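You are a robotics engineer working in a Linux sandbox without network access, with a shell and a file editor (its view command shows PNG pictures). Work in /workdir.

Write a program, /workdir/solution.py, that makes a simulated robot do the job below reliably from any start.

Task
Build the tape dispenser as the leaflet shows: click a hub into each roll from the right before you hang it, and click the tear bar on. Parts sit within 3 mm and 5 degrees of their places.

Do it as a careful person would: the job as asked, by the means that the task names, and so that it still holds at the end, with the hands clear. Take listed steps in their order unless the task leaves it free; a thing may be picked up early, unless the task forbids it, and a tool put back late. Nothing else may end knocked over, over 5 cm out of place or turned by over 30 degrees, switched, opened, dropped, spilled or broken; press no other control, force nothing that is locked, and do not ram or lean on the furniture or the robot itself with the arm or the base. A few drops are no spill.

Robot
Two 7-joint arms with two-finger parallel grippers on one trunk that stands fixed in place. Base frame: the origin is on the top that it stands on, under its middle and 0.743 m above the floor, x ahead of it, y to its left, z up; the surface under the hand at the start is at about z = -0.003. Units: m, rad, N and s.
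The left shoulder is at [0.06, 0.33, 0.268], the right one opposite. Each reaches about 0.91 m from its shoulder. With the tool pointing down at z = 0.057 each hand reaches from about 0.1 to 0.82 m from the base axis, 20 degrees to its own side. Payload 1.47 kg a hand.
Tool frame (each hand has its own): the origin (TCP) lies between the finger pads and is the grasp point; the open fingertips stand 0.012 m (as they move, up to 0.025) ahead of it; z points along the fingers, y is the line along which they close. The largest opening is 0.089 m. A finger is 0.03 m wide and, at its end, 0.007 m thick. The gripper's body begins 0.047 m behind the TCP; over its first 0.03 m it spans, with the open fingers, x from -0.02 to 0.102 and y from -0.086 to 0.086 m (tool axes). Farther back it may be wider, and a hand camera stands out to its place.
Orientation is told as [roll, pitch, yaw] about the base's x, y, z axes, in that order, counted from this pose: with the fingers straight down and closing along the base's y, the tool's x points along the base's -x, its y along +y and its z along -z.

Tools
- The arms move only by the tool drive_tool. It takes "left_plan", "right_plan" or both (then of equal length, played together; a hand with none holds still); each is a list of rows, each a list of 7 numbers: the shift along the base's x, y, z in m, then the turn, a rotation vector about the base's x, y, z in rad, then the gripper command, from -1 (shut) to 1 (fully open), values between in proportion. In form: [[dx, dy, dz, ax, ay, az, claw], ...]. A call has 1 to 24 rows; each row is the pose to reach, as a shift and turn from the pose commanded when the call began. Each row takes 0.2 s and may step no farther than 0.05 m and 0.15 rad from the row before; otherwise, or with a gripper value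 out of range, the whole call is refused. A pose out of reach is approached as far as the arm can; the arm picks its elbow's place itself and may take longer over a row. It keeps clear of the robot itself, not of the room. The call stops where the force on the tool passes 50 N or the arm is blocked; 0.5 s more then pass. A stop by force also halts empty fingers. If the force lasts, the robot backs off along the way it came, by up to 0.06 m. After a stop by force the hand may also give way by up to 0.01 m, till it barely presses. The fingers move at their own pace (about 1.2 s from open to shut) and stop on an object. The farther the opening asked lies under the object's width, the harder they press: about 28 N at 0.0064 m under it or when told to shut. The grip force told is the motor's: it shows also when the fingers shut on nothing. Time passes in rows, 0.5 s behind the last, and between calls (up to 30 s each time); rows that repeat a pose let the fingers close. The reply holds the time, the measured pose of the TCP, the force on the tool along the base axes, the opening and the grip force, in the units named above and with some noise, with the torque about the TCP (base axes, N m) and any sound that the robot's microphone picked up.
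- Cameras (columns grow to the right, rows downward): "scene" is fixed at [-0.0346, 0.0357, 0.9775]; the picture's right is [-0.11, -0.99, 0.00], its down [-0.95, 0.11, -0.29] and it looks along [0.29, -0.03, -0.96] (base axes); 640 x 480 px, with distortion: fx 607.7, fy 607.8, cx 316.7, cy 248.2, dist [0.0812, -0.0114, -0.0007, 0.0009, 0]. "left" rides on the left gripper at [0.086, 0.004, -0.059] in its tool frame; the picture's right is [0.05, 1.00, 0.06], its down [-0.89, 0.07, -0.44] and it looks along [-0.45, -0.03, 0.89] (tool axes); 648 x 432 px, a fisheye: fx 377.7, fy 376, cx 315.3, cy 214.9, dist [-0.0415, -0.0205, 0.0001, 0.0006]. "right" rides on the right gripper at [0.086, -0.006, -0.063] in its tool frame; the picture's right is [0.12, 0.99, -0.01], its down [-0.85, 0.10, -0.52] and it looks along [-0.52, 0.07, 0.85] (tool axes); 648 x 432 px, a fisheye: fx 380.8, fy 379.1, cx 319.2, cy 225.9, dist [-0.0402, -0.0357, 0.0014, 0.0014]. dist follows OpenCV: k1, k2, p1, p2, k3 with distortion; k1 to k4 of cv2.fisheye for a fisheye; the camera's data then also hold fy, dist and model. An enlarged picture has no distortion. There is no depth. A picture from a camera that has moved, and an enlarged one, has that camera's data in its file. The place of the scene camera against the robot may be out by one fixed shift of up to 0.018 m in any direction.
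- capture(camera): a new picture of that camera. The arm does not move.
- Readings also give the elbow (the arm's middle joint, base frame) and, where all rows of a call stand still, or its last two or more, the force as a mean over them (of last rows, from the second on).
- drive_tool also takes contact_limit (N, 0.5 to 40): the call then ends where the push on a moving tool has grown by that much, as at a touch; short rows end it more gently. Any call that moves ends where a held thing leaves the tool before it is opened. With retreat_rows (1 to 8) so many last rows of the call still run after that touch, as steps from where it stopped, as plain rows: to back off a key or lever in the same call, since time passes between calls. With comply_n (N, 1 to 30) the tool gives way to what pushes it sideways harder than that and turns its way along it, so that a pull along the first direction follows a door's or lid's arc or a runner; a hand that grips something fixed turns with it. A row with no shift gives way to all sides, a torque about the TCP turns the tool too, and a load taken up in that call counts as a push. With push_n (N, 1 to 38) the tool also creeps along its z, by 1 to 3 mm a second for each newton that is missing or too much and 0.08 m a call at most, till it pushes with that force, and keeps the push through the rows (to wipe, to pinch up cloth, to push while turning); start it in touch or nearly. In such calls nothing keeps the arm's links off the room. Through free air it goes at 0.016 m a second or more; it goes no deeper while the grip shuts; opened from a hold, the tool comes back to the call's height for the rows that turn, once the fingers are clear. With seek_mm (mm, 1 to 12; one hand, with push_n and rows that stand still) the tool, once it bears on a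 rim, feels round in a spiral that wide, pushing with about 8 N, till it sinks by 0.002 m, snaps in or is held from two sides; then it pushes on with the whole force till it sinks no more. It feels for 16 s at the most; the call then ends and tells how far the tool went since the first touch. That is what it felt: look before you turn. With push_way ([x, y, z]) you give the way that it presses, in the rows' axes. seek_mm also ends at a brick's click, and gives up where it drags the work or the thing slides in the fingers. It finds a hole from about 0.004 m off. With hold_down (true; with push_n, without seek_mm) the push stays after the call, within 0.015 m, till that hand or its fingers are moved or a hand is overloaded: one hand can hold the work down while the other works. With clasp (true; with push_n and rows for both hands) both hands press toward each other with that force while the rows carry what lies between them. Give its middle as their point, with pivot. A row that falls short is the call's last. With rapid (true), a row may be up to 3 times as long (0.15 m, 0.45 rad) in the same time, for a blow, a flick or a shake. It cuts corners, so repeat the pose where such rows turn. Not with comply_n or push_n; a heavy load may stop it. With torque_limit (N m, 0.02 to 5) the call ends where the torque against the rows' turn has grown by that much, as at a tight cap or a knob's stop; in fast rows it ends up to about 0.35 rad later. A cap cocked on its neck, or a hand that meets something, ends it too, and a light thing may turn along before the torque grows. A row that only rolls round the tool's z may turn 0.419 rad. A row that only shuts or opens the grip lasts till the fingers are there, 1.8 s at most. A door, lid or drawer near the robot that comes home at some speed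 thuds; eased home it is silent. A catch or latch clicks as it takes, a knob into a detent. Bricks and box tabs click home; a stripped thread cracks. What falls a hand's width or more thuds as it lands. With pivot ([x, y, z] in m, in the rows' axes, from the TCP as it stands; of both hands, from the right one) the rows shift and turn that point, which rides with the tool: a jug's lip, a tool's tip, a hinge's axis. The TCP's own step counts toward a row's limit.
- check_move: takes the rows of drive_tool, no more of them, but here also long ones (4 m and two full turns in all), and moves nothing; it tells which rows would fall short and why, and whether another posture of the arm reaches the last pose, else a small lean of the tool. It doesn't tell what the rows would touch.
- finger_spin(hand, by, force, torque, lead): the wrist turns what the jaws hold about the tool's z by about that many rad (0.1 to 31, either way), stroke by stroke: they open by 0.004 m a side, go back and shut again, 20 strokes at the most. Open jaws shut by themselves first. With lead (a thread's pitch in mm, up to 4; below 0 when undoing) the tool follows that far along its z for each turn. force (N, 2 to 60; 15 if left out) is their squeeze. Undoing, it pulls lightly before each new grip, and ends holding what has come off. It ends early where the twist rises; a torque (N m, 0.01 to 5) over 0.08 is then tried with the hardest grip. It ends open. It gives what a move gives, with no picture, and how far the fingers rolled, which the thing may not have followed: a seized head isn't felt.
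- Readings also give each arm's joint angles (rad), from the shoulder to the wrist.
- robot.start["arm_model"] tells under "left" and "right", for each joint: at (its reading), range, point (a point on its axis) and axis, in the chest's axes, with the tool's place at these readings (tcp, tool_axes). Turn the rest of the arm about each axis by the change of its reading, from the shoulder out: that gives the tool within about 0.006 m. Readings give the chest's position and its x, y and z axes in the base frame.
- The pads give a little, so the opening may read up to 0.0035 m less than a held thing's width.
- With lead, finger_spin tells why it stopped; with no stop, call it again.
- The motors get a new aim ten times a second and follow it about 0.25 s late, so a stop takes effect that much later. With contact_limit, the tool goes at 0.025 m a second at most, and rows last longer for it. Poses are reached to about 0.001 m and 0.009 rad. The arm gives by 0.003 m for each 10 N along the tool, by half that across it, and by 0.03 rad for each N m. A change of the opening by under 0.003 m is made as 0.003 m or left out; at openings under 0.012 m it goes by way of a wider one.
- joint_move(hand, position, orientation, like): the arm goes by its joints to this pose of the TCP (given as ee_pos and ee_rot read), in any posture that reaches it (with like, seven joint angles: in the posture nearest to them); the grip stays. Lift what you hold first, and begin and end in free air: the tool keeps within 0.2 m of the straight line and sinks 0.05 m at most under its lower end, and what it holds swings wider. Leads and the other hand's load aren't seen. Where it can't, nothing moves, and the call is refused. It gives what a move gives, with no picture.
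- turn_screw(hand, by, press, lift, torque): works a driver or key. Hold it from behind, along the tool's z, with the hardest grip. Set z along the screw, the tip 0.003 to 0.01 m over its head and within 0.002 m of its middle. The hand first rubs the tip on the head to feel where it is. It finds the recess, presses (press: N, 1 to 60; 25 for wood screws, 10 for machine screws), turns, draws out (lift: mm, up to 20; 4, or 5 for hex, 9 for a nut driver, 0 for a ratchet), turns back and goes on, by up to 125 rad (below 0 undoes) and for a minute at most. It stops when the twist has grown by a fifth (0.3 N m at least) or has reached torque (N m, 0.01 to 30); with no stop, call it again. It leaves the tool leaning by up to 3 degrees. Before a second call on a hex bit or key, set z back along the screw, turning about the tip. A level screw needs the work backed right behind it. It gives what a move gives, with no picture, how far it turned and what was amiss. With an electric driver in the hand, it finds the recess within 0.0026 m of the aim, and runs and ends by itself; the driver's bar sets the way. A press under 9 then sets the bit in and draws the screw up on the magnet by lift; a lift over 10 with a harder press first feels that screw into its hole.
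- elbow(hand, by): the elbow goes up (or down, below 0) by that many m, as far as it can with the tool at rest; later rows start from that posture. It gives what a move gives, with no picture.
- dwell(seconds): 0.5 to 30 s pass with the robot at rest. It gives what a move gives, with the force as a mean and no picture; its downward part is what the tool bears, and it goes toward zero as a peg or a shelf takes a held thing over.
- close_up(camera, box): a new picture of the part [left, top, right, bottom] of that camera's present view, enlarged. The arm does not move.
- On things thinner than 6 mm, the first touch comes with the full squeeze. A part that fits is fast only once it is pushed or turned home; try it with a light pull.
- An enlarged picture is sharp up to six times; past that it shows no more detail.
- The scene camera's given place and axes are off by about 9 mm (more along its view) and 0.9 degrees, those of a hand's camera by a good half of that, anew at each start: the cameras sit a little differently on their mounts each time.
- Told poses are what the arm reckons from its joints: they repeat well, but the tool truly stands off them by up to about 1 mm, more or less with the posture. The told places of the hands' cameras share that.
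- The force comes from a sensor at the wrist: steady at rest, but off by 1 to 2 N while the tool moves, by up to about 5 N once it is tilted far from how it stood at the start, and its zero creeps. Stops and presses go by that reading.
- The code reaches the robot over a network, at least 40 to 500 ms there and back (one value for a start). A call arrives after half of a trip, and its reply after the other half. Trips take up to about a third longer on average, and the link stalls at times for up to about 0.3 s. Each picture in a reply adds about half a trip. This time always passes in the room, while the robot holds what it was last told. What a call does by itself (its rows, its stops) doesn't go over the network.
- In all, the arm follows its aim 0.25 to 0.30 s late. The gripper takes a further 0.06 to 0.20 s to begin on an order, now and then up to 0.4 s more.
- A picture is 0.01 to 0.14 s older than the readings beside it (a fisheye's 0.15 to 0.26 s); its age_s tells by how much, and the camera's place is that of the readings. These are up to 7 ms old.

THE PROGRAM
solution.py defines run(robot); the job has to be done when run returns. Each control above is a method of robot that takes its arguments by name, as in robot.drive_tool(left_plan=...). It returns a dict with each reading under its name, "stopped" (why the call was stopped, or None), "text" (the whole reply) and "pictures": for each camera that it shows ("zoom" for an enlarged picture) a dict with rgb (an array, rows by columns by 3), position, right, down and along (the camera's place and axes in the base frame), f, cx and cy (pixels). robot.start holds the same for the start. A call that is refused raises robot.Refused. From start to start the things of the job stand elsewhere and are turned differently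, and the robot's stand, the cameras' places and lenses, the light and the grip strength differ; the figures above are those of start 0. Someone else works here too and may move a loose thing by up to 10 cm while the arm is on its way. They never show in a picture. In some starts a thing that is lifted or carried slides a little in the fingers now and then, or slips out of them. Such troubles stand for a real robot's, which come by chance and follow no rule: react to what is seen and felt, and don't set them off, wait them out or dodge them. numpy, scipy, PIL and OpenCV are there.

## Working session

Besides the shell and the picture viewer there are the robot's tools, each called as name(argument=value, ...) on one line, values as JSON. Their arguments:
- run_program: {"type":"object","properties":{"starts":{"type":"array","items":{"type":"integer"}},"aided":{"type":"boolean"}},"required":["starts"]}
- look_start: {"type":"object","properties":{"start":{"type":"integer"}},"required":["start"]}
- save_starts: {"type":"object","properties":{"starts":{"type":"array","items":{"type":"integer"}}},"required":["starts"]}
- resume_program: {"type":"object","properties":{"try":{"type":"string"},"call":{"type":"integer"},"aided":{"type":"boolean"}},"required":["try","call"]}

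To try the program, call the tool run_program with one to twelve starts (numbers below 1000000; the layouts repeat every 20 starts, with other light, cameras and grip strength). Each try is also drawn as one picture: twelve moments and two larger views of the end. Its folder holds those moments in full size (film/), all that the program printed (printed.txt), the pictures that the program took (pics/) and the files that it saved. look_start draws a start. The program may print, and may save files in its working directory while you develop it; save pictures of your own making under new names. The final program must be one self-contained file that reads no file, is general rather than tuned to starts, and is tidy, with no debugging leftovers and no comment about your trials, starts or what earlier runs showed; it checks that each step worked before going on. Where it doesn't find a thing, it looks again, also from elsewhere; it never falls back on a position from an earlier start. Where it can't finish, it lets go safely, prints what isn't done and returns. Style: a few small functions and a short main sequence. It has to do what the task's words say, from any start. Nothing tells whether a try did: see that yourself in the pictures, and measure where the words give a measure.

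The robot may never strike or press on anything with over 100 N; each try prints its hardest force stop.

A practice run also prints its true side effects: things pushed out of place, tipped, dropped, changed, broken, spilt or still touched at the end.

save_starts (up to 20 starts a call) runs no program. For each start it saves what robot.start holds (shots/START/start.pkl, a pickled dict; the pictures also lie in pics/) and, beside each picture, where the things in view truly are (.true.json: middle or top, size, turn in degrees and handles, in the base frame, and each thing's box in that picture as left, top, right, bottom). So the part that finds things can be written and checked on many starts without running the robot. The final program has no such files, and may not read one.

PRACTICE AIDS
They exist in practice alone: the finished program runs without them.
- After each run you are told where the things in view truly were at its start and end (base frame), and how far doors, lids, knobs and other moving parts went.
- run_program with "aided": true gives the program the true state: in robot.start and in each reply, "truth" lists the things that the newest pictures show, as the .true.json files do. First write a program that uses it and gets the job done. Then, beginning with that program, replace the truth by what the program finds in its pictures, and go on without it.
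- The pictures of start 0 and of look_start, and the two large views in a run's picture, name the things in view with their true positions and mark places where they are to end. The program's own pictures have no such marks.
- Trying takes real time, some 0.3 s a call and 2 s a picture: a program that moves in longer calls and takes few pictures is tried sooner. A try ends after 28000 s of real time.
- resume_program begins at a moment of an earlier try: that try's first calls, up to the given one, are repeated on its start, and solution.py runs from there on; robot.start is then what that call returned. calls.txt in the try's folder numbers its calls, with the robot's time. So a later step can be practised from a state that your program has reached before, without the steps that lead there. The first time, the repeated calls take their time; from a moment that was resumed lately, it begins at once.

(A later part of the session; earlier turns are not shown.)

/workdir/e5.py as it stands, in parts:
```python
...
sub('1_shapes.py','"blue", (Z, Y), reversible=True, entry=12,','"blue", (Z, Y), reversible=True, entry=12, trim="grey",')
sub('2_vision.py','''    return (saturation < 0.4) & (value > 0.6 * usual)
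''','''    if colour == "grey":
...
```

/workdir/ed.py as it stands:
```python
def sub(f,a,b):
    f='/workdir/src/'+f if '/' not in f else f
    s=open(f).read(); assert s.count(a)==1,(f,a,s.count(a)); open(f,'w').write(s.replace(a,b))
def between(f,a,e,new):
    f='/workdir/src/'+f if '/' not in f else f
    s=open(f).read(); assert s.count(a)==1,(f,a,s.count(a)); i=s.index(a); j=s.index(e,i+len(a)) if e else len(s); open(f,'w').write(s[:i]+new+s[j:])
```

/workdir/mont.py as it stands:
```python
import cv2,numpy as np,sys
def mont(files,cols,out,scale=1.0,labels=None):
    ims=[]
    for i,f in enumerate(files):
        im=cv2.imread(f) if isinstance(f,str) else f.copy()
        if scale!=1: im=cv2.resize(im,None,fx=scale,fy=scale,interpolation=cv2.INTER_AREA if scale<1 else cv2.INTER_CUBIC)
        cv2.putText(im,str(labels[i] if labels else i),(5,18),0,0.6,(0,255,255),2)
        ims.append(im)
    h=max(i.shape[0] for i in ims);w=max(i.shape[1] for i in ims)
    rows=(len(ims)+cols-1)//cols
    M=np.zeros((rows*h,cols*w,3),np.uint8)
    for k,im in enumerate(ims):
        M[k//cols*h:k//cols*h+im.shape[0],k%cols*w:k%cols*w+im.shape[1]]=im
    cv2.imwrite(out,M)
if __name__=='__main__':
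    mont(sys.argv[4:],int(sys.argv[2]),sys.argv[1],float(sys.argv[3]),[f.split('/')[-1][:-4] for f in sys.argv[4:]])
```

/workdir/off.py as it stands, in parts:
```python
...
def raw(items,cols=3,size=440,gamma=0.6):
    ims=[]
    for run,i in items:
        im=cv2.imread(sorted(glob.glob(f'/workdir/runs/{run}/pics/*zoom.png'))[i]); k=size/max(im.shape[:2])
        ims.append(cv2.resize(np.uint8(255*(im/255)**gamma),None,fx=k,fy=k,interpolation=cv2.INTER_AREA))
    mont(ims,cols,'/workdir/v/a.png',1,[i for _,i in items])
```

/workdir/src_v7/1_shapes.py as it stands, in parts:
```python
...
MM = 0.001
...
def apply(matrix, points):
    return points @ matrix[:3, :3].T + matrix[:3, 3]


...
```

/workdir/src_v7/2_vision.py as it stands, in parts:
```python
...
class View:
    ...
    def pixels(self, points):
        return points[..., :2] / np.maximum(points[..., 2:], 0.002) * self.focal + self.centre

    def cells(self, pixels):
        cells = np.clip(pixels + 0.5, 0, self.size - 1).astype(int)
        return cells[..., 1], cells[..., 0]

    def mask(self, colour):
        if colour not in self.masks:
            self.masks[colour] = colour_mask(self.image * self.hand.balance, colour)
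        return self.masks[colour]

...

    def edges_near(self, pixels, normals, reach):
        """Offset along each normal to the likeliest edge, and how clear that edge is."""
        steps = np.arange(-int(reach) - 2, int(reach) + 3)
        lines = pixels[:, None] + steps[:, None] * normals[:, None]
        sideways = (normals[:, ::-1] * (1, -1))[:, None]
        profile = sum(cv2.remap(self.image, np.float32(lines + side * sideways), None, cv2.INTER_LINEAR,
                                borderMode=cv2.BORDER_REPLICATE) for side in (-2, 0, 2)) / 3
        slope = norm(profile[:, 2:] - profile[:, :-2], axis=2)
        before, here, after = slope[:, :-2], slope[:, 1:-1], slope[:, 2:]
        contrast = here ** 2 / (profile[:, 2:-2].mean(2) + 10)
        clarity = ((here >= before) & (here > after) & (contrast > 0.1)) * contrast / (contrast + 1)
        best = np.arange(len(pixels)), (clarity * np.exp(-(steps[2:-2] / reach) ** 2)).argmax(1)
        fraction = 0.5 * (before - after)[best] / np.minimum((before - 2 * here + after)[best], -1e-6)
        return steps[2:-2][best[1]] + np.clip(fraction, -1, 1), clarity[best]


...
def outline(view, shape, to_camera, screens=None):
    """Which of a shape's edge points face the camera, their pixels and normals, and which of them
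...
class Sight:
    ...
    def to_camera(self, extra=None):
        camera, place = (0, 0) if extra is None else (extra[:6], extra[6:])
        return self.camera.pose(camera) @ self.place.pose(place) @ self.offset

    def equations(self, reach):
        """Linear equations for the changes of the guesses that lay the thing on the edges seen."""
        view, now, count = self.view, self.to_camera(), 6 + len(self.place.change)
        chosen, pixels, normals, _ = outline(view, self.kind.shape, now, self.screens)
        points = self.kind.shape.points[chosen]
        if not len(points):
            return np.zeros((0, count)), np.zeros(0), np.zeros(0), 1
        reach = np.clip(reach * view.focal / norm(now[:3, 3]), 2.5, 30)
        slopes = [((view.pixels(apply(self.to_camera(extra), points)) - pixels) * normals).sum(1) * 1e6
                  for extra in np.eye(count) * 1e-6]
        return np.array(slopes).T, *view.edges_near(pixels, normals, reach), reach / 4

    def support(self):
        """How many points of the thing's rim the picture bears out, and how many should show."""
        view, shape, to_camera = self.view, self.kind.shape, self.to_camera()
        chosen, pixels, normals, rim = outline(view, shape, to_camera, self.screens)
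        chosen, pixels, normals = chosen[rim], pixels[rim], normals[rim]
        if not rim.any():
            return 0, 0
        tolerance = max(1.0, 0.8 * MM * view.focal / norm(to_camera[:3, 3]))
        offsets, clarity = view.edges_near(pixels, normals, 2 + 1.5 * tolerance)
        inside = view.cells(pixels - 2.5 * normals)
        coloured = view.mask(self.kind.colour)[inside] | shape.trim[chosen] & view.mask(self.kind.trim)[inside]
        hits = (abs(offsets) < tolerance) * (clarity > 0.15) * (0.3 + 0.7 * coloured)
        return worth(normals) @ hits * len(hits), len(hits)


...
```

```bash
cd /workdir; cat src/7_job.py; cat dry.py; cat ed.py lg.sh off.py
```

```text
# ---------------------------------------------------------------- building

class Builder(Worker):
    """Joins the parts."""

    def seat(self, place):
        return pose(np.array(place) * self.unit)

    def look_at(self, hand, target, part):
        """Pictures of a part and what it goes into, from both cameras; this hand's comes last."""
        middle = (2 * target.pose + part.pose)[:3, 3] / 3
        return [each.photo(middle, target.kind.shape.radius + 0.04) for each in (hand.mate, hand)]

    def check_fingers(self, part):
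        """Fingers that stand out far beside a roll would catch a side plate: it has to be gripped anew."""
        if part.kind in WITH_HUB.values() and part.grip in BY_RIM and abs(part.local[0, 3]) > 0.006:
            part.grip = replace(part.grip, then=BY_FACES + RELAY)
            raise Setback(f"the {part.name} has slid in the fingers")

    def insert(self, part, target, seat, outward):
        """Lines a held part up with its seat on the target, and slides it in by feel."""
        hand, hover = part.carrier, part.kind.entry * self.unit + 0.005

        def tool(out):
            return target.pose @ pose(outward * out) @ seat @ inv(part.local)

        def short():
            return (inv(target.pose) @ part.pose - seat)[:3, 3] @ outward

        for _ in range(4):
            views = self.look_at(hand, target, part)
            self.sight(target, views)
            if target is self.base:
                self.align(views[0])
            self.sight(part, views)
            self.compare([target, part], views)
            self.check_fingers(part)
            off = inv(hand.pose) @ tool(hover + 0.01)
            note("off", off[:3, 3] * 1000, rotvec(off[:3, :3]))
            if norm(off[:3, 3]) < 0.003 and norm(rotvec(off[:3, :3])) < 0.05:
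                break
            hand.go(tool(max(short(), hover + 0.01)), step=0.02)
            hand.go(tool(hover + 0.01), step=0.005, contact_limit=8)
        hand.snapped = False
        hand.settle(tool(hover))
        hand.move(tool(-0.002), step=0.002, contact_limit=8)
        note("SHORT", part.name, (inv(target.pose) @ part.pose - seat)[:3, 3] * 1000)
        for feeling in ({}, {"seek_mm": 3.5}):
            if short() > part.kind.guided * MM:
                hand.drive([hand.aim] * 4, push_n=10, push_way=(target.pose[:3, :3] @ -outward).tolist(), **feeling)
                hand.aim = hand.pose
                note("SOUGHT", part.name, (inv(target.pose) @ part.pose - seat)[:3, 3] * 1000, feeling)
        if short() > part.kind.guided * MM:
            hand.move(tool(hover + 0.01), step=0.005)
            part.misses += 1
            if part.misses % 3 == 0:
                part.grip = None
            raise Setback(f"the {part.name} does not go into its place")

    def press(self, part, target, outward):
        """Presses a part home, harder and harder, till it clicks or something slips; then eases off."""
        hand, limit = part.carrier, 40 if target is self.base or part.misses > 1 else 36
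        out, zero, hardest = target.pose[:3, :3] @ outward, hand.read("ft_force"), 0

        def push():
            return (hand.read("ft_force") - zero) @ out

        for _ in range(30):
            step, hardest = pose(-out * min(3, (44 - push()) / 3.5) * MM), max(hardest, push())
            note("P", push(), (inv(target.pose) @ hand.pose)[:3, 3] @ outward * 1000)
            if hand.snapped or not hardest - 3 < push() < limit or not hand.drive([step @ hand.aim] * 2):
                break
        note("CLICK", hand.snapped, push(), float(hand.mate.read("grasp_force")))
        for _ in range(4):
            if push() > 2.5:
                hand.relax()
        return hand.snapped

    def press_on_face(self, part, target, outward, face, straddle):
        """Lets go of a part and presses it home with the fingers, set this far apart, on its face."""
        hand, out = part.carrier, target.pose[:3, :3] @ outward
        tips = apply(inv(part.local), grid((-0.015, 0.015), [0], [fingertip(straddle)]))
        hand.jaws(hand.opening + 0.011)
        clear = pose(out * (face * self.unit + 0.006 - (tips @ outward).min())) @ hand.pose
        hand.go(clear, step=0.005)
        hand.jaws(straddle)
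        if self.press(part, target, outward):
            hand.move(pose(out * 0.012) @ clear, step=0.005)
        return hand.snapped

    def inspect(self, part):
        """Checks that a part that was let go of sits in its seat on the base."""
        views, seat = self.look_at(self.nearest(part, self.hands), self.base, part), part.local
        if not self.confirm(self.base, views):
            views = self.seek_base()
        self.align(views[0])
        seated = agreement(self.compare([self.base], views)[part])
        elsewhere = agreement(self.compare([self.base, part], views)[part])
        off = inv(seat) @ part.local
        askew = norm(swing(X, off[:3, 0]) if part.kind.round else rotvec(off[:3, :3]))
        amiss = norm(off[:3, 3]) > 3 * MM or askew > np.radians(5)
        note("INSPECT", part.name, seated, elsewhere, off[:3, 3] * 1000, np.degrees(askew))
        if max(seated, elsewhere) < 0.8 * FOUND or amiss and elsewhere > seated + 0.1:
            part.put(part.pose)
            raise Setback(f"the {part.name} does not sit in its place")
        part.local = seat

    def set_in(self, kind, seat):
        """Takes a part of this kind to its seat on the base, and lets go of it there."""
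        part = self.take(kind, self.hands, self.base.pose @ seat)
        hand = part.carrier
        _, tool, seat = self.choose(
            self.seatings(hand, part, inv(part.local), hand.opening + 0.01, self.base.pose @ seat))
        seat = inv(self.base.pose) @ seat
        self.travel(hand, self.aloft(hand, tool), then=[tool], watched=True)
        self.insert(part, self.base, seat, Z)
        fast = kind is not BAR or self.press(part, self.base, Z) or self.press_on_face(part, self.base, Z, BAR_TOP, 0.007)
        hand.jaws(part.grip.width * self.unit + 0.01)
        part.put(self.base.pose @ seat, self.base if fast else None)
        if not fast:
            raise Setback(f"the {part.name} has not clicked")
        hand.move(hand.aim @ BACK, step=0.02)
        hand.jaws(WIDE_OPEN)
        return part

    def fill(self, kind, place):
        """Sees to it that a part of this kind sits at this place. The bar's proof is its click."""
        seat = self.seat(place)
        there = [part for part in self.carried_by(self.base) if norm((part.local - seat)[:3, 3]) < 0.01]
        part = there[0] if there else self.set_in(kind, seat)
        if kind is not BAR:
            self.inspect(part)

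    def click_hub_into(self, kind, place):
        """Holds a roll in the hand that will hang it at this place, and presses a hub in with the other."""
        (roll,), hubs, seat = self.seek(kind), self.seek(HUB), self.base.pose @ self.seat(place)
        if roll.carrier is None and roll.pose[:3, 0] @ self.room[:3, 1] < 0:
            roll.put(roll.pose @ HALF_TURN)
        ways = {hand: best_of(option for hub in hubs for option in self.takings(hand, hub)) for hand in self.hands}
        hand = min(self.hands, key=lambda hand: ways[hand][0] + cheapest(self.takings(hand.mate, roll, seat)))
        if ways[hand][0] < np.inf and ways[hand][-1].then:
            self.take(HUB, [hand])
        self.take(kind, [hand.mate], seat)
        hub = self.take(HUB, [hand])
        if roll.carrier is None:
            raise Setback("both hands were needed for the hub")
        facing = pose(axes=turn(X * 2.6 * hand.side * np.sign(roll.local[0, 0])))
        start = self.seat((HUB_HOME + 9, 0, 0)) @ facing
        self.meet(hub, inv(pose(X * 0.05) @ start) @ inv(roll.local), lambda place: 10 * excess(0.3, place[2, 0]))
        self.insert(hub, roll, start, X)
        if not self.press_on_face(hub, roll, X, HUB_FLANGE, 0.016):
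            hand.jaws(0)
            hub.grip, hub.misses = BY_PIN[0], hub.misses + 1
            self.sight(roll, [hand.mate.portrait(roll)])
            hub.put(roll.pose @ self.seat((HUB_HOME, 0, 0)) @ facing, hand)
            hand.move(pose(roll.pose[:3, 0] * 0.05) @ hand.aim, step=0.005)
            if not hand.cramped:
                roll.local = roll.local @ HALF_TURN
            raise Setback("the hub does not click in from this side")
        self.parts.remove(hub)
        roll.kind = WITH_HUB[kind]
        self.withdraw()
        hand.jaws(WIDE_OPEN)

    def attempt(self, step, *arguments):
        """Does a step, and after a setback goes on from whatever state things are in."""
        self.tried = []
        for count in range(TRIES):
            try:
                if count and self.room is not None:
                    self.recover(afresh=count % 4 == 0)
                return step(*arguments)
            except (Setback, self.left.robot.Refused, ArithmeticError, ValueError) as setback:
                print(f"Setback: {setback}.")
        raise Setback("too many setbacks")

    def finish(self):
        """Sets down whatever is still held, and takes the hands clear."""
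        for part in self.parts:
            part.grip = None
        self.recover()
        for hand in self.hands:
            self.park(hand, [hand.mate.aim], always=True)


def run(robot):
    builder = Builder(robot)
    steps = [("the survey and all after it",)]
    try:
        rolls = builder.attempt(builder.survey)
        steps = [(f"side plate {k + 1}", builder.fill, PLATE, (x, SLOT_Y, 27.5)) for k, x in enumerate(SLOTS)]
        steps += [("guide roller", builder.fill, ROLLER, (0, FORK_Y, 22.2)),
                  ("tear bar", builder.fill, BAR, (0, PIN_Y, 14.5))]
        for roll, x in zip(rolls, (-45.8, 40.8)):
            steps += [(f"hub of the {roll.name}", builder.click_hub_into, roll, (x, SLOT_Y, 51)),
                      (roll.name, builder.fill, WITH_HUB[roll], (x, SLOT_Y, 51))]
        while steps:
            note("STEP", steps[0][0])
            builder.attempt(*steps[0][1:])
            steps.pop(0)
        print("The tape dispenser is built.")
    except Setback:
        print("Not done:", ", ".join(step[0] for step in steps))
    if builder.room is not None:
        with suppress(Setback):
            builder.attempt(builder.finish)
"""kinematics-only dry run of the planner"""
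from off import *
from multiprocessing import Pool
class Refused(Exception): pass
class DryRobot:
    Refused=Refused
    def __init__(s,n):
        s.start=dict(FakeRobot(n).start); s.state={k:v for k,v in s.start.items() if k.startswith(('left','right'))}; s.state.update(stopped=None,text=''); s.rows=[]; s.calls=0; s.step='survey'
    def set(s,h,T):
        e,_,q=h.arm(T); s.state=dict(s.state)
        s.state.update({h.name+'_ee_pos':T[:3,3],h.name+'_ee_rot':Rotation.from_matrix(T[:3,:3]@DOWN).as_euler('xyz'),h.name+'_elbow':e,h.name+'_joint angles':[0]*6+[q]})
    def drive_tool(s,**k):
        h=s.b.left if 'left_plan' in k else s.b.right; s.calls+=1
        for r in k[h.name+'_plan']:
            T=pose(h.aim[:3,3]+r[:3],turn(r[3:6])@h.aim[:3,:3])
            if s.b.room is not None: s.rows.append((s.step,s.calls,h,T,h.mate.aim,s.where(),h.opening))
        s.set(h,T); s.state[h.name+'_width']=(r[6]+1)/2*WIDE_OPEN if r[6]>-1 else h.width
        return s.state
    def where(s):
        f=sys._getframe(); n=[]
        while f: n.append(f.f_code.co_name); f=f.f_back
        return '/'.join(x for x in n[::-1] if x in('park','meet','pick','insert','withdraw','hand_over','finish','survey'))
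Hand.portrait=lambda *a:0
class Dry(Builder):
    def survey(b):
        for hand in b.hands:
            T=pose((0.36,hand.side*.26,.3),turn(Y*.4)@turn(Z*hand.side*.26)@DOWN); b.left.robot.set(hand,T); hand.aim=T
        for hand in b.hands: hand.reply=hand.robot.state
        for hand in b.hands: b.travel(hand, b.vantage(hand, apply(b.room, np.array([-0.26, 0.27 * hand.side, 0]))))
        return b.order
    def sight(b,*a): pass
    def compare(b,*a): pass
    def align(b,*a): pass
    def look_at(b,*a): return [0]
    def inspect(b,*a): pass
    def review(b,*a): pass
    def press(b,part,*a): part.carrier.snapped=True; return True
    def grasp(b,hand,part,grip): b.log.append(hand.name[0].upper()+part.name.split()[-1][:3]+str(round(grip.width))); hand.width=grip.width*b.unit; super().grasp(hand,part,grip)
    def choose(b,options):
        r=super().choose(options); b.costs.append((b.left.robot.step,round(cheapest(options),1))); return r
Hand.portrait=lambda *a:None
Part.lose=lambda p:p.put(p.pose if p.carrier is None else raised(p.pose,.02))
def scene(n,seed):
    rng=np.random.default_rng(seed*20+n); R=DryRobot(n); b=R.b=Dry(R); b.costs=[]; b.log=[]; T=truth(n); sc=true_scale(T)
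    W=pose() if not seed else pose((.3+rng.uniform(-.02,.02),rng.uniform(-.04,.04),0),turn(Z*rng.uniform(-.12,.12)))@pose((-.3,0,0))
    P=lambda t,d=0,dz=0: W@pose(np.array(t['centre'])+dz*Z,turn(Z*np.radians(t['yaw']+d)))
    get=lambda k:[t for t in T if k in t['name'] and 'tray' not in t['name']]
    for p in [b.base,*b.parts]: p.scale=sc
    ba=get('base')[0]; b.base.put(P(ba,0 if not seed else rng.uniform(0,360),ba['foot_top_z'][0]+.018*sc-ba['centre'][2]))
    b.leaflet.put(P(get('leaflet')[0])@pose(axes=turn(X*pi/3)))
    room = pose(b.leaflet.pose[:3, 3], turn(swing(Y, b.leaflet.pose[:3, 0] * (-1, -1, 0))))
    b.room = room @ pose(apply(inv(room) @ b.base.sized(), -BASE_HEIGHT * MM * Z) * (0, 1, 1))
    for kind,k in ((PLATE,'plate'),(BAR,'bar'),(ROLLER,'roller'),(YELLOW,'yellow'),(SILVER,'silver'),(HUB,'hub')):
        for p,t in zip(b.spare(kind),get(k)):
            Q=P(t,90*kind.round)
            if kind is HUB and Q[:3,0]@b.room[:3,1]<0: Q=Q@HALF_TURN
            if kind is BAR and t['tilt']>45: Q=Q@pose(axes=turn(X*pi/2*rng.choice([1,-1])))
            p.put(Q)
    b.order=[YELLOW,SILVER][::rng.choice([1,-1])]
    return b
def cupboard(b,h,T):
    e,w,_=h.arm(T); ax=direction(np.cross(e-h.shoulder,w-e))
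    pts=apply(inv(b.room),np.vstack([e+.065*ax,e-.065*ax,np.linspace(e,w,5),apply(T,np.linspace(-.1*Z,-.3*Z,4))]))
    return norm(np.c_[excess(-.2,pts[:,0]),excess(pts[:,1],-.59),excess(.355,pts[:,2])],axis=1).min()-.05
def one(a,full=False):
    n,seed=a; QUIET[0]=not full; b=scene(n,seed); R=b.left.robot; out=[]; t0=time.time()
    S.Builder=lambda r:b
    def nt(*a):
        if a[0]=='STEP': R.step=a[1]
        if full: print(*[fmt(x) for x in a])
    S.note=nt; S.print=lambda *a: out.append(R.step+':'+' '.join(a))
    S.run(R); w={}
    for step,c,h,T,M,where,op in R.rows:
        e,wr,q=h.arm(T); dense=lambda h,T:np.vstack([np.linspace(h.shoulder,h.arm(T)[0],6),np.linspace(*h.arm(T)[:2],8),apply(T,np.linspace(-.1*Z,-.3*Z,5))])
        g=apply(T,gripper(round(op/MM)).points[::3])
        m=dict(cup=cupboard(b,h,T),stretch=norm(wr-h.shoulder),q7=3.14-abs(q),arms=cdist(dense(h,T),dense(h.mate,M)).min(),own=cdist([h.shoulder[:2]],g[:,:2]).min(),oth=cdist([h.mate.shoulder[:2]],g[:,:2]).min(),
               pole=norm(g[g[:,2]<.15,:2],axis=1).min(initial=1),leaf=LEAFLET.shape.distance(apply(inv(b.leaflet.pose),g)))
        for k,v in m.items():
            if k not in w or v<w[k][0]: w[k]=(v,step,h.name[0],where,c)
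    lim=dict(cup=.015,stretch=.14,q7=.15,arms=.15,own=.078,oth=.09,leaf=.012,pole=.075)
    s=f"{n}/{seed} rows {len(R.rows)} {time.time()-t0:.0f}s {' '.join(x for x in b.log[5:] if 'bar' not in x)} "+' '.join(f"{st[-12:]}={c}" for st,c in b.costs if c>5)+''.join(f"\n   {n}/{seed} {k} {v[0]:.3f} {v[1:]}" for k,v in w.items() if v[0]<lim[k])
    s+=''.join('\n   !! '+o[:110] for o in dict.fromkeys(out) if 'is built' not in o)
    return (s,b) if full else s
if __name__=='__main__':
    seeds=eval(sys.argv[1]) if len(sys.argv)>1 else [0]; ns=eval(sys.argv[2]) if len(sys.argv)>2 else range(20)
    with Pool(os.cpu_count()) as p:
        for s in p.imap(one,[(n,s) for s in seeds for n in ns]): print(s)
def sub(f,a,b):
    f='/workdir/src/'+f if '/' not in f else f
    s=open(f).read(); assert s.count(a)==1,(f,a,s.count(a)); open(f,'w').write(s.replace(a,b))
def between(f,a,e,new):
    f='/workdir/src/'+f if '/' not in f else f
    s=open(f).read(); assert s.count(a)==1,(f,a,s.count(a)); i=s.index(a); j=s.index(e,i+len(a)) if e else len(s); open(f,'w').write(s[:i]+new+s[j:])
#!/bin/bash
# lg.sh run pattern before after [nth]
n=$(grep -n -E "$2" runs/$1/log.txt | sed -n "${5:-1}p" | cut -d: -f1); sed -n "$((n>$3?n-$3:1)),$((n+$4))p" runs/$1/log.txt | sed -E "$([ -z "$Q" ] && echo 's/ q \[[^]]*\]//')" | cut -c1-${W:-150}
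"""offline harness"""
import os; os.environ['OMP_NUM_THREADS']='1'; os.environ['OPENBLAS_NUM_THREADS']='1'
import glob,pickle,json,sys,time,types
import numpy as np, cv2
cv2.setNumThreads(1)
np.set_printoptions(precision=3,suppress=True,linewidth=200)
src=''.join(open(f).read() for f in sorted(glob.glob('/workdir/src/[1-9]_*.py')))
open('/tmp/sol_off.py','w').write(src)
sys.path.insert(0,'/tmp')
import sol_off as S
from sol_off import *
from mont import mont
def fmt(v):
    if isinstance(v,(float,np.floating)): return f"{v:.3f}"
    if isinstance(v,(np.ndarray,list,tuple)): return "["+" ".join(fmt(x) for x in v)+"]"
    return str(v)
QUIET=[False]
S.note=lambda *a: None if QUIET[0] else print(' '.join(fmt(v) for v in a))
class FakeRobot:
    def __init__(s,n): s.start=pickle.load(open(f'/workdir/shots/{n%20}/start.pkl','rb'))
def truth(n):
    T={}
    for f in glob.glob(f'/workdir/shots/{n}/pics/*.true.json'):
        for t in json.load(open(f))['things']: T[(t['name'],tuple(t['centre']) if 'centre' in t else None)]=t
    return list(T.values())
def loadrun(run,told=False,only=None):
    n=int(run.split('start')[1]); b=Bench(FakeRobot(n))
    V=pickle.load(open(f'/workdir/runs/{run}/views.pkl','rb'))
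    files=sorted(glob.glob(f'/workdir/runs/{run}/pics/*zoom.png'))
    views=[]
    for i,(v,f) in enumerate(zip(V,files)):
        h=b.left if v['hand']=='left' else b.right
        h.told_mount=v['told']; h.balance=v.get('balance',1.0); h.mount=v['told'] if told else v['mount']
        if only is not None and i not in only: views.append(None); continue
        h.reply=dict(h.reply); h.reply[h.name+'_width']=v['opening']
        w=View(dict(v['pic'],rgb=cv2.imread(f)[...,::-1]),h); w.grippers=v.get('grippers') or [apply(w.tool,gripper(round(v['opening']/MM)).triangles)]; w.rec=v; w.index=i
        views.append(w)
    return b,views
def setstate(b,view):
    K=[BASE,LEAFLET,PLATE,ROLLER,BAR,HUB,YELLOW,SILVER,*WITH_HUB.values()]; P=[]
    for name,k,scale,po,carrier in view.rec['state']: p=Part(K[k]); p.scale=scale; p.put(po); p.held=carrier; P.append(p)
    b.base,b.leaflet,*b.parts=P; b.room=view.rec.get('room')
def draw(view,items,up=1,screens=None):
    """items: (shape,to_camera)"""
    im=np.uint8(np.clip(view.image,0,255))[...,::-1].copy()
    im=np.uint8(255*(im/255)**0.7)
    if up!=1: im=cv2.resize(im,None,fx=up,fy=up,interpolation=cv2.INTER_CUBIC)
    for shape,tc in items:
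        _,px,nr,rim=outline(view,shape,tc,np.zeros((0,3,3)) if screens is None else screens)
        for p,n,r in zip(px,nr,rim):
            q=(p+.5)*up-.5
            cv2.circle(im,tuple(np.int32(q*16)),10,(0,255,0) if r else (255,0,255),-1,cv2.LINE_AA,4)
    return im
def drawall(b,view,up=1):
    return draw(view,[(p.kind.shape,view.from_world@p.sized()) for p in b.known()],up)
def load6(n):
    import dat
    L,T=dat.load(f'006_start{n}'); b=Bench(FakeRobot(n)); views=[]
    for e in L:
        h=b.left if e['hand']=='left' else b.right
        h.reply=dict(h.reply); h.reply[h.name+'_width']=e['width']
        w=View(e['pic'],h); w.grippers=[apply(w.tool,gripper(round(e['width']/MM)).triangles)]; w.tag=e['tag']; w.width=e['width']; views.append(w)
    return b,views
def true_scale(T): return np.mean([x['size'][2]/.162 for x in T if 'roller' in x['name']]+[x['size'][0]/.18 for x in T if 'base' in x['name']]+[x['size'][0]/.15 for x in T if 'bar' in x['name']])
def show(b,view,part,size=440,refit=True,pad=25):
    g=b.guess(part); shape=part.kind.shape
    if refit: b.fit({part:g},[view])
    others=[apply(t.sized(),t.kind.shape.triangles) for t in b.known(part)]
    s=Sight(view,part.kind,Guess(view.from_world,0,0),g,pose(),apply(view.from_world,np.vstack(view.grippers+others))); tc=s.to_camera()
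    sc=agreement(s.support())
    ch,px,nr,rim=outline(view,shape,tc,s.screens)
    allpx=view.pixels(apply(tc,shape.corners)); lo,hi=allpx.min(0)-pad,allpx.max(0)+pad; k=size/(hi-lo).max(); lo=(lo+hi)/2-size/k/2
    im=cv2.warpAffine(np.uint8(255*(view.image[...,::-1]/255)**0.7),np.array([[k,0,-lo[0]*k],[0,k,-lo[1]*k]]),(size,size),flags=cv2.INTER_CUBIC)
    if len(ch):
        off,cl=view.edges_near(px,nr,4); close=(abs(off)<max(1.0,0.8*MM*view.focal/norm(tc[:3,3])))&(cl>0.15)
        col=view.mask(part.kind.colour)[view.cells(px-2.5*nr)]|shape.trim[ch]
        for p,r,c,o in zip(px,rim,close,col):
            cv2.circle(im,tuple(np.int32((p-lo)*k*16)),20 if r else 6,((0,255,0) if o else (255,128,0)) if c else (0,255,255),-1,cv2.LINE_AA,4)
    cv2.putText(im,f'v{view.index} {sc:.2f}',(5,size-8),0,0.6,(255,255,255),2)
    return im
def nearest(b,view,name):
    return min([p for p in b.known() if name in p.name],key=lambda p:norm(view.pixels(apply(view.from_world,p.pose[:3,3]))-view.size/2))
def shows(items,cols=3,size=440,refit=True,pad=25):
    ims=[]
    for run,i,name in items:
        n=len(glob.glob(f'/workdir/runs/{run}/pics/*zoom.png')); i%=n
        b,views=loadrun(run,only=[i]); setstate(b,views[i])
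        part=[p for p in b.parts if p.held in('left','right')][0] if name=='held' else nearest(b,views[i],name)
        ims.append(show(b,views[i],part,size,refit,pad))
    mont(ims,cols,'/workdir/v/a.png',1)
def sethand(view):
    h=view.hand; h.reply=dict(h.reply); h.reply[h.name+'_ee_pos']=view.tool[:3,3]; h.reply[h.name+'_ee_rot']=Rotation.from_matrix(view.tool[:3,:3]@DOWN).as_euler('xyz'); h.reply[h.name+'_width']=view.rec['opening']
def worker(run,idx):
    b,views=loadrun(run,only=idx); b.__class__=Builder; views=[views[i] for i in idx]
    setstate(b,views[-1])
    for v in views: sethand(v)
    for p in b.parts:
        if p.held: p.put(p.pose,{'left':b.left,'right':b.right,'base':b.base}[p.held])
    return b,views
def raw(items,cols=3,size=440,gamma=0.6):
    ims=[]
    for run,i in items:
        im=cv2.imread(sorted(glob.glob(f'/workdir/runs/{run}/pics/*zoom.png'))[i]); k=size/max(im.shape[:2])
        ims.append(cv2.resize(np.uint8(255*(im/255)**gamma),None,fx=k,fy=k,interpolation=cv2.INTER_AREA))
    mont(ims,cols,'/workdir/v/a.png',1,[i for _,i in items])
```

```bash
cd /workdir; sed -n 322,342p src/1_shapes.py; python3 - <<'E'
from ed import *
sub('2_vision.py','''    def edges_near(self, pixels, normals, reach):
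        """Offset along each normal to the likeliest edge, and how clear that edge is."""
''','''    def edges_near(self, pixels, normals, reach, colour="any", bonus=0):
        """Offset along each normal to the likeliest edge, and how clear that edge is.
        Edges at which the colour ends count for more, by the bonus."""
''')
sub('2_vision.py','''        best = np.arange(len(pixels)), (clarity * np.exp''','''        coloured = self.mask(colour)[self.cells(lines)]
        clarity *= 1 + bonus * (coloured[:, :-4] & ~coloured[:, 4:])
        best = np.arange(len(pixels)), (clarity * np.exp''')
between('2_vision.py','''        chosen, pixels, normals, _ = outline(view, self.kind.shape, now, self.screens)''','''    def support(self):''','''        chosen, pixels, normals, rim = outline(view, self.kind.shape, now, self.screens)
        points, plain = self.kind.shape.points[chosen], rim & ~self.kind.shape.trim[chosen]
        if not len(points):
            return np.zeros((0, count)), np.zeros(0), np.zeros(0), 1
        bonus, tolerance = (5 * plain[:, None], 0.5) if reach > 2 * MM else (0, 0.25)
        reach = np.clip(reach * view.focal / norm(now[:3, 3]), 2.5, 30)
        slopes = [((view.pixels(apply(self.to_camera(extra), points)) - pixels) * normals).sum(1) * 1e6
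                  for extra in np.eye(count) * 1e-6]
        return np.array(slopes).T, *view.edges_near(pixels, normals, reach, self.kind.colour, bonus), tolerance * reach

''')
E
grep -n -E "STEP|PRINT|found" runs/041_start206/log.txt | sed -n 12,60p | cut -c1-120
```

```text
                          grips=roll_grips(BY_FACES + RELAY))
            for kind in (YELLOW, SILVER)}


class Part:
    def __init__(self, kind):
        self.kind, self.name, self.scale = kind, kind.name, 1.0
        self.carrier = None   # the hand that holds it, or the base once it is set in
        self.local = None     # its pose on its carrier or else in the room; None while unknown
        self.grip = None
        self.source = None    # the tool's pose when it was taken up
        self.last_place = None
        self.misses = 0       # how often it did not go into its place

    @property
    def pose(self):
        return self.local if self.carrier is None else self.carrier.pose @ self.local

    def put(self, place, carrier=None):
        self.carrier, self.local = carrier, place if carrier is None else inv(carrier.pose) @ place

171:STEP side plate 2
222:STEP side plate 3
277:STEP side plate 4
333:STEP guide roller
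387:STEP tear bar
421:PRINT Setback: the left hand did not arrive: stopped in row 20 (left hand): the held thing left the tool; the comman
462:found tear bar [0.291 0.13 0.022] [0.009 1 0.005]
487:PRINT Setback: something is in the way of the tear bar.
509:PRINT Setback: something is in the way of the tear bar.
530:PRINT Setback: the tear bar is not where it was.
644:found tear bar [0.324 0.132 0.023] [0.011 1 0.02]
657:found silver roll [0.368 0.394 0.035] [0.019 0.998 -0.057]
677:PRINT Setback: the tear bar is not where it was.
706:found tear bar [0.311 0.134 0.015] [0.025 0.988 -0.154]
727:PRINT Setback: something is in the way of the tear bar.
745:PRINT Setback: something is in the way of the tear bar.
763:PRINT Setback: something is in the way of the tear bar.
880:found tear bar [0.309 0.135 0.02] [-0.003 0.999 -0.051]
947:PRINT Setback: the tear bar is not where it was.
988:found tear bar [0.289 0.128 0.028] [0.031 0.994 0.104]
1047:PRINT Setback: the tear bar is not where it was.
1071:found tear bar [0.305 0.134 0.013] [-0.001 0.966 -0.258]
1120:found silver roll [0.324 0.262 0.055] [0.037 -0.003 0.999]
1166:PRINT Setback: the tear bar is not where it was.
1201:found tear bar [0.307 0.138 0.033] [0.105 0.932 -0.346]
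1263:PRINT Setback: the tear bar is not where it was.
1264:PRINT Not done: tear bar, hub of the silver roll, silver roll, hub of the yellow roll, yellow roll
```

```bash
cd /workdir; ./lg.sh 041_start206 "PRINT" 0 45 | grep -v "#" | cut -c1-130 | head -50; rm -f v/a.png; python3 - <<'E'
from off import *
raw([('041_start206',i) for i in (62,63,65,66,67,68)],3,460)
E
```

```text
PRINT Setback: the left hand did not arrive: stopped in row 20 (left hand): the held thing left the tool; the commanded pose is no
chose 2.06 left [0.29 0.15 0.299] [0.002 -0.155 0] 3.14
  view 62 left
chose 2.06 left [0.39 0.22 0.299] [-0.125 0.036 0] -3.09
  view 63 left
fits tear bar [0.615 0.462 0.615 0.438 0.471 0.349 0.382 0.282]
  view 64 left
confirm tear bar [0.732 0.635 0.909] [258 225 235] [6.2 0.229 1.87 45.9 -26.2 8.44]
confirm tear bar [0.839 0.543 0.64] [175 241 242] [-1.65 -2.24 -1.51 -429.5 -58.6 1.53]
confirm tear bar [0.421 0.443 0.33] [327 333 327] [3.37 -0.095 2.73 27 87.4 -49.6]
confirm tear bar [0.715 0.308 0.57] [255 247 252] [2.28 -0.832 -1.4 -3.57 -18.5 15.8]
confirm tear bar [0.372 0.513 0.257] [186 243 249] [-3.06 -1.15 -4.89 -65.6 -7.8 0.776]
confirm tear bar [0.733 0.418 0.427] [260 261 261] [6.75 1.48 7.07 93.9 -2.54 3.93]
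fits tear bar [0.615 0.462 0.438 0.349 0.382 0.282 0.474 0.477]
  view 65 left
confirm tear bar [0.734 0.433 0.599] [246 256 256] [1.33 -0.426 1.8 -16.5 -2.37 -4.43]
confirm tear bar [0.87 0.554 0.591] [175 241 242] [-1.63 -2.19 -1.63 -429.3 -60.8 1.67]
confirm tear bar [0.425 0.475 0.355] [331 333 333] [3.46 0.027 3.17 11.1 75.7 -53.2]
confirm tear bar [0.471 0.41 0.309] [259 261 261] [1.11 1.92 8.38 93.1 -4.18 3.68]
confirm tear bar [0.365 0.498 0.548] [307 333 333] [2.57 2.31 10.2 -11.8 8.26 -61.7]
confirm tear bar [0.915 0.459 0.938] [247 249 252] [0.983 -0.216 1.4 -21.3 -1.71 -4.44]
fits tear bar [0.462 0.438 0.349 0.282 0.477 0.563 0.477 0.273]
  view 66 left
confirm tear bar [0.626 0.351 0.553] [253 247 250] [2.41 0.296 0.852 68.1 -37.3 -0.525]
confirm tear bar [0.391 0.406 0.292] [323 324 322] [3.15 -0.429 2.28 11.7 90.8 -53]
confirm tear bar [0.384 0.272 0.163] [330 330 330] [2.82 1.23 3.15 122.8 97.6 -4.3]
confirm tear bar [0.503 0.478 0.229] [257 249 252] [2.01 -1.27 -4.09 -51.3 -2.41 0.046]
confirm tear bar [0.638 0.352 0.553] [254 248 249] [3.29 -1.65 -1.65 -3.99 -12.6 14.4]
confirm tear bar [0.467 0.391 0.265] [257 255 257] [2.7 -0.068 0.962 73.3 -40.2 0.17]
confirm tear bar [0.658 0.344 0.58] [254 246 251] [4.4 0.873 0.833 68.8 -42.5 0.967]
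confirm tear bar [0.291 0.304 0.161] [240 196 194] [3.88 2.46 -1.39 66.4 59.9 89.9]
confirm tear bar [0.594 0.326 0.542] [254 248 249] [2.85 -0.14 0.63 68.6 -43.8 1.27]
confirm tear bar [0.4 0.452 0.269] [263 261 262] [9.32 9.58 27.7 -129.4 -75.3 4.98]
found tear bar [0.291 0.13 0.022] [0.009 1 0.005]
chose 15.8 left [0.332 0.134 0.041] [-0.004 -0.01 0] -3.06
  view 67 left
```

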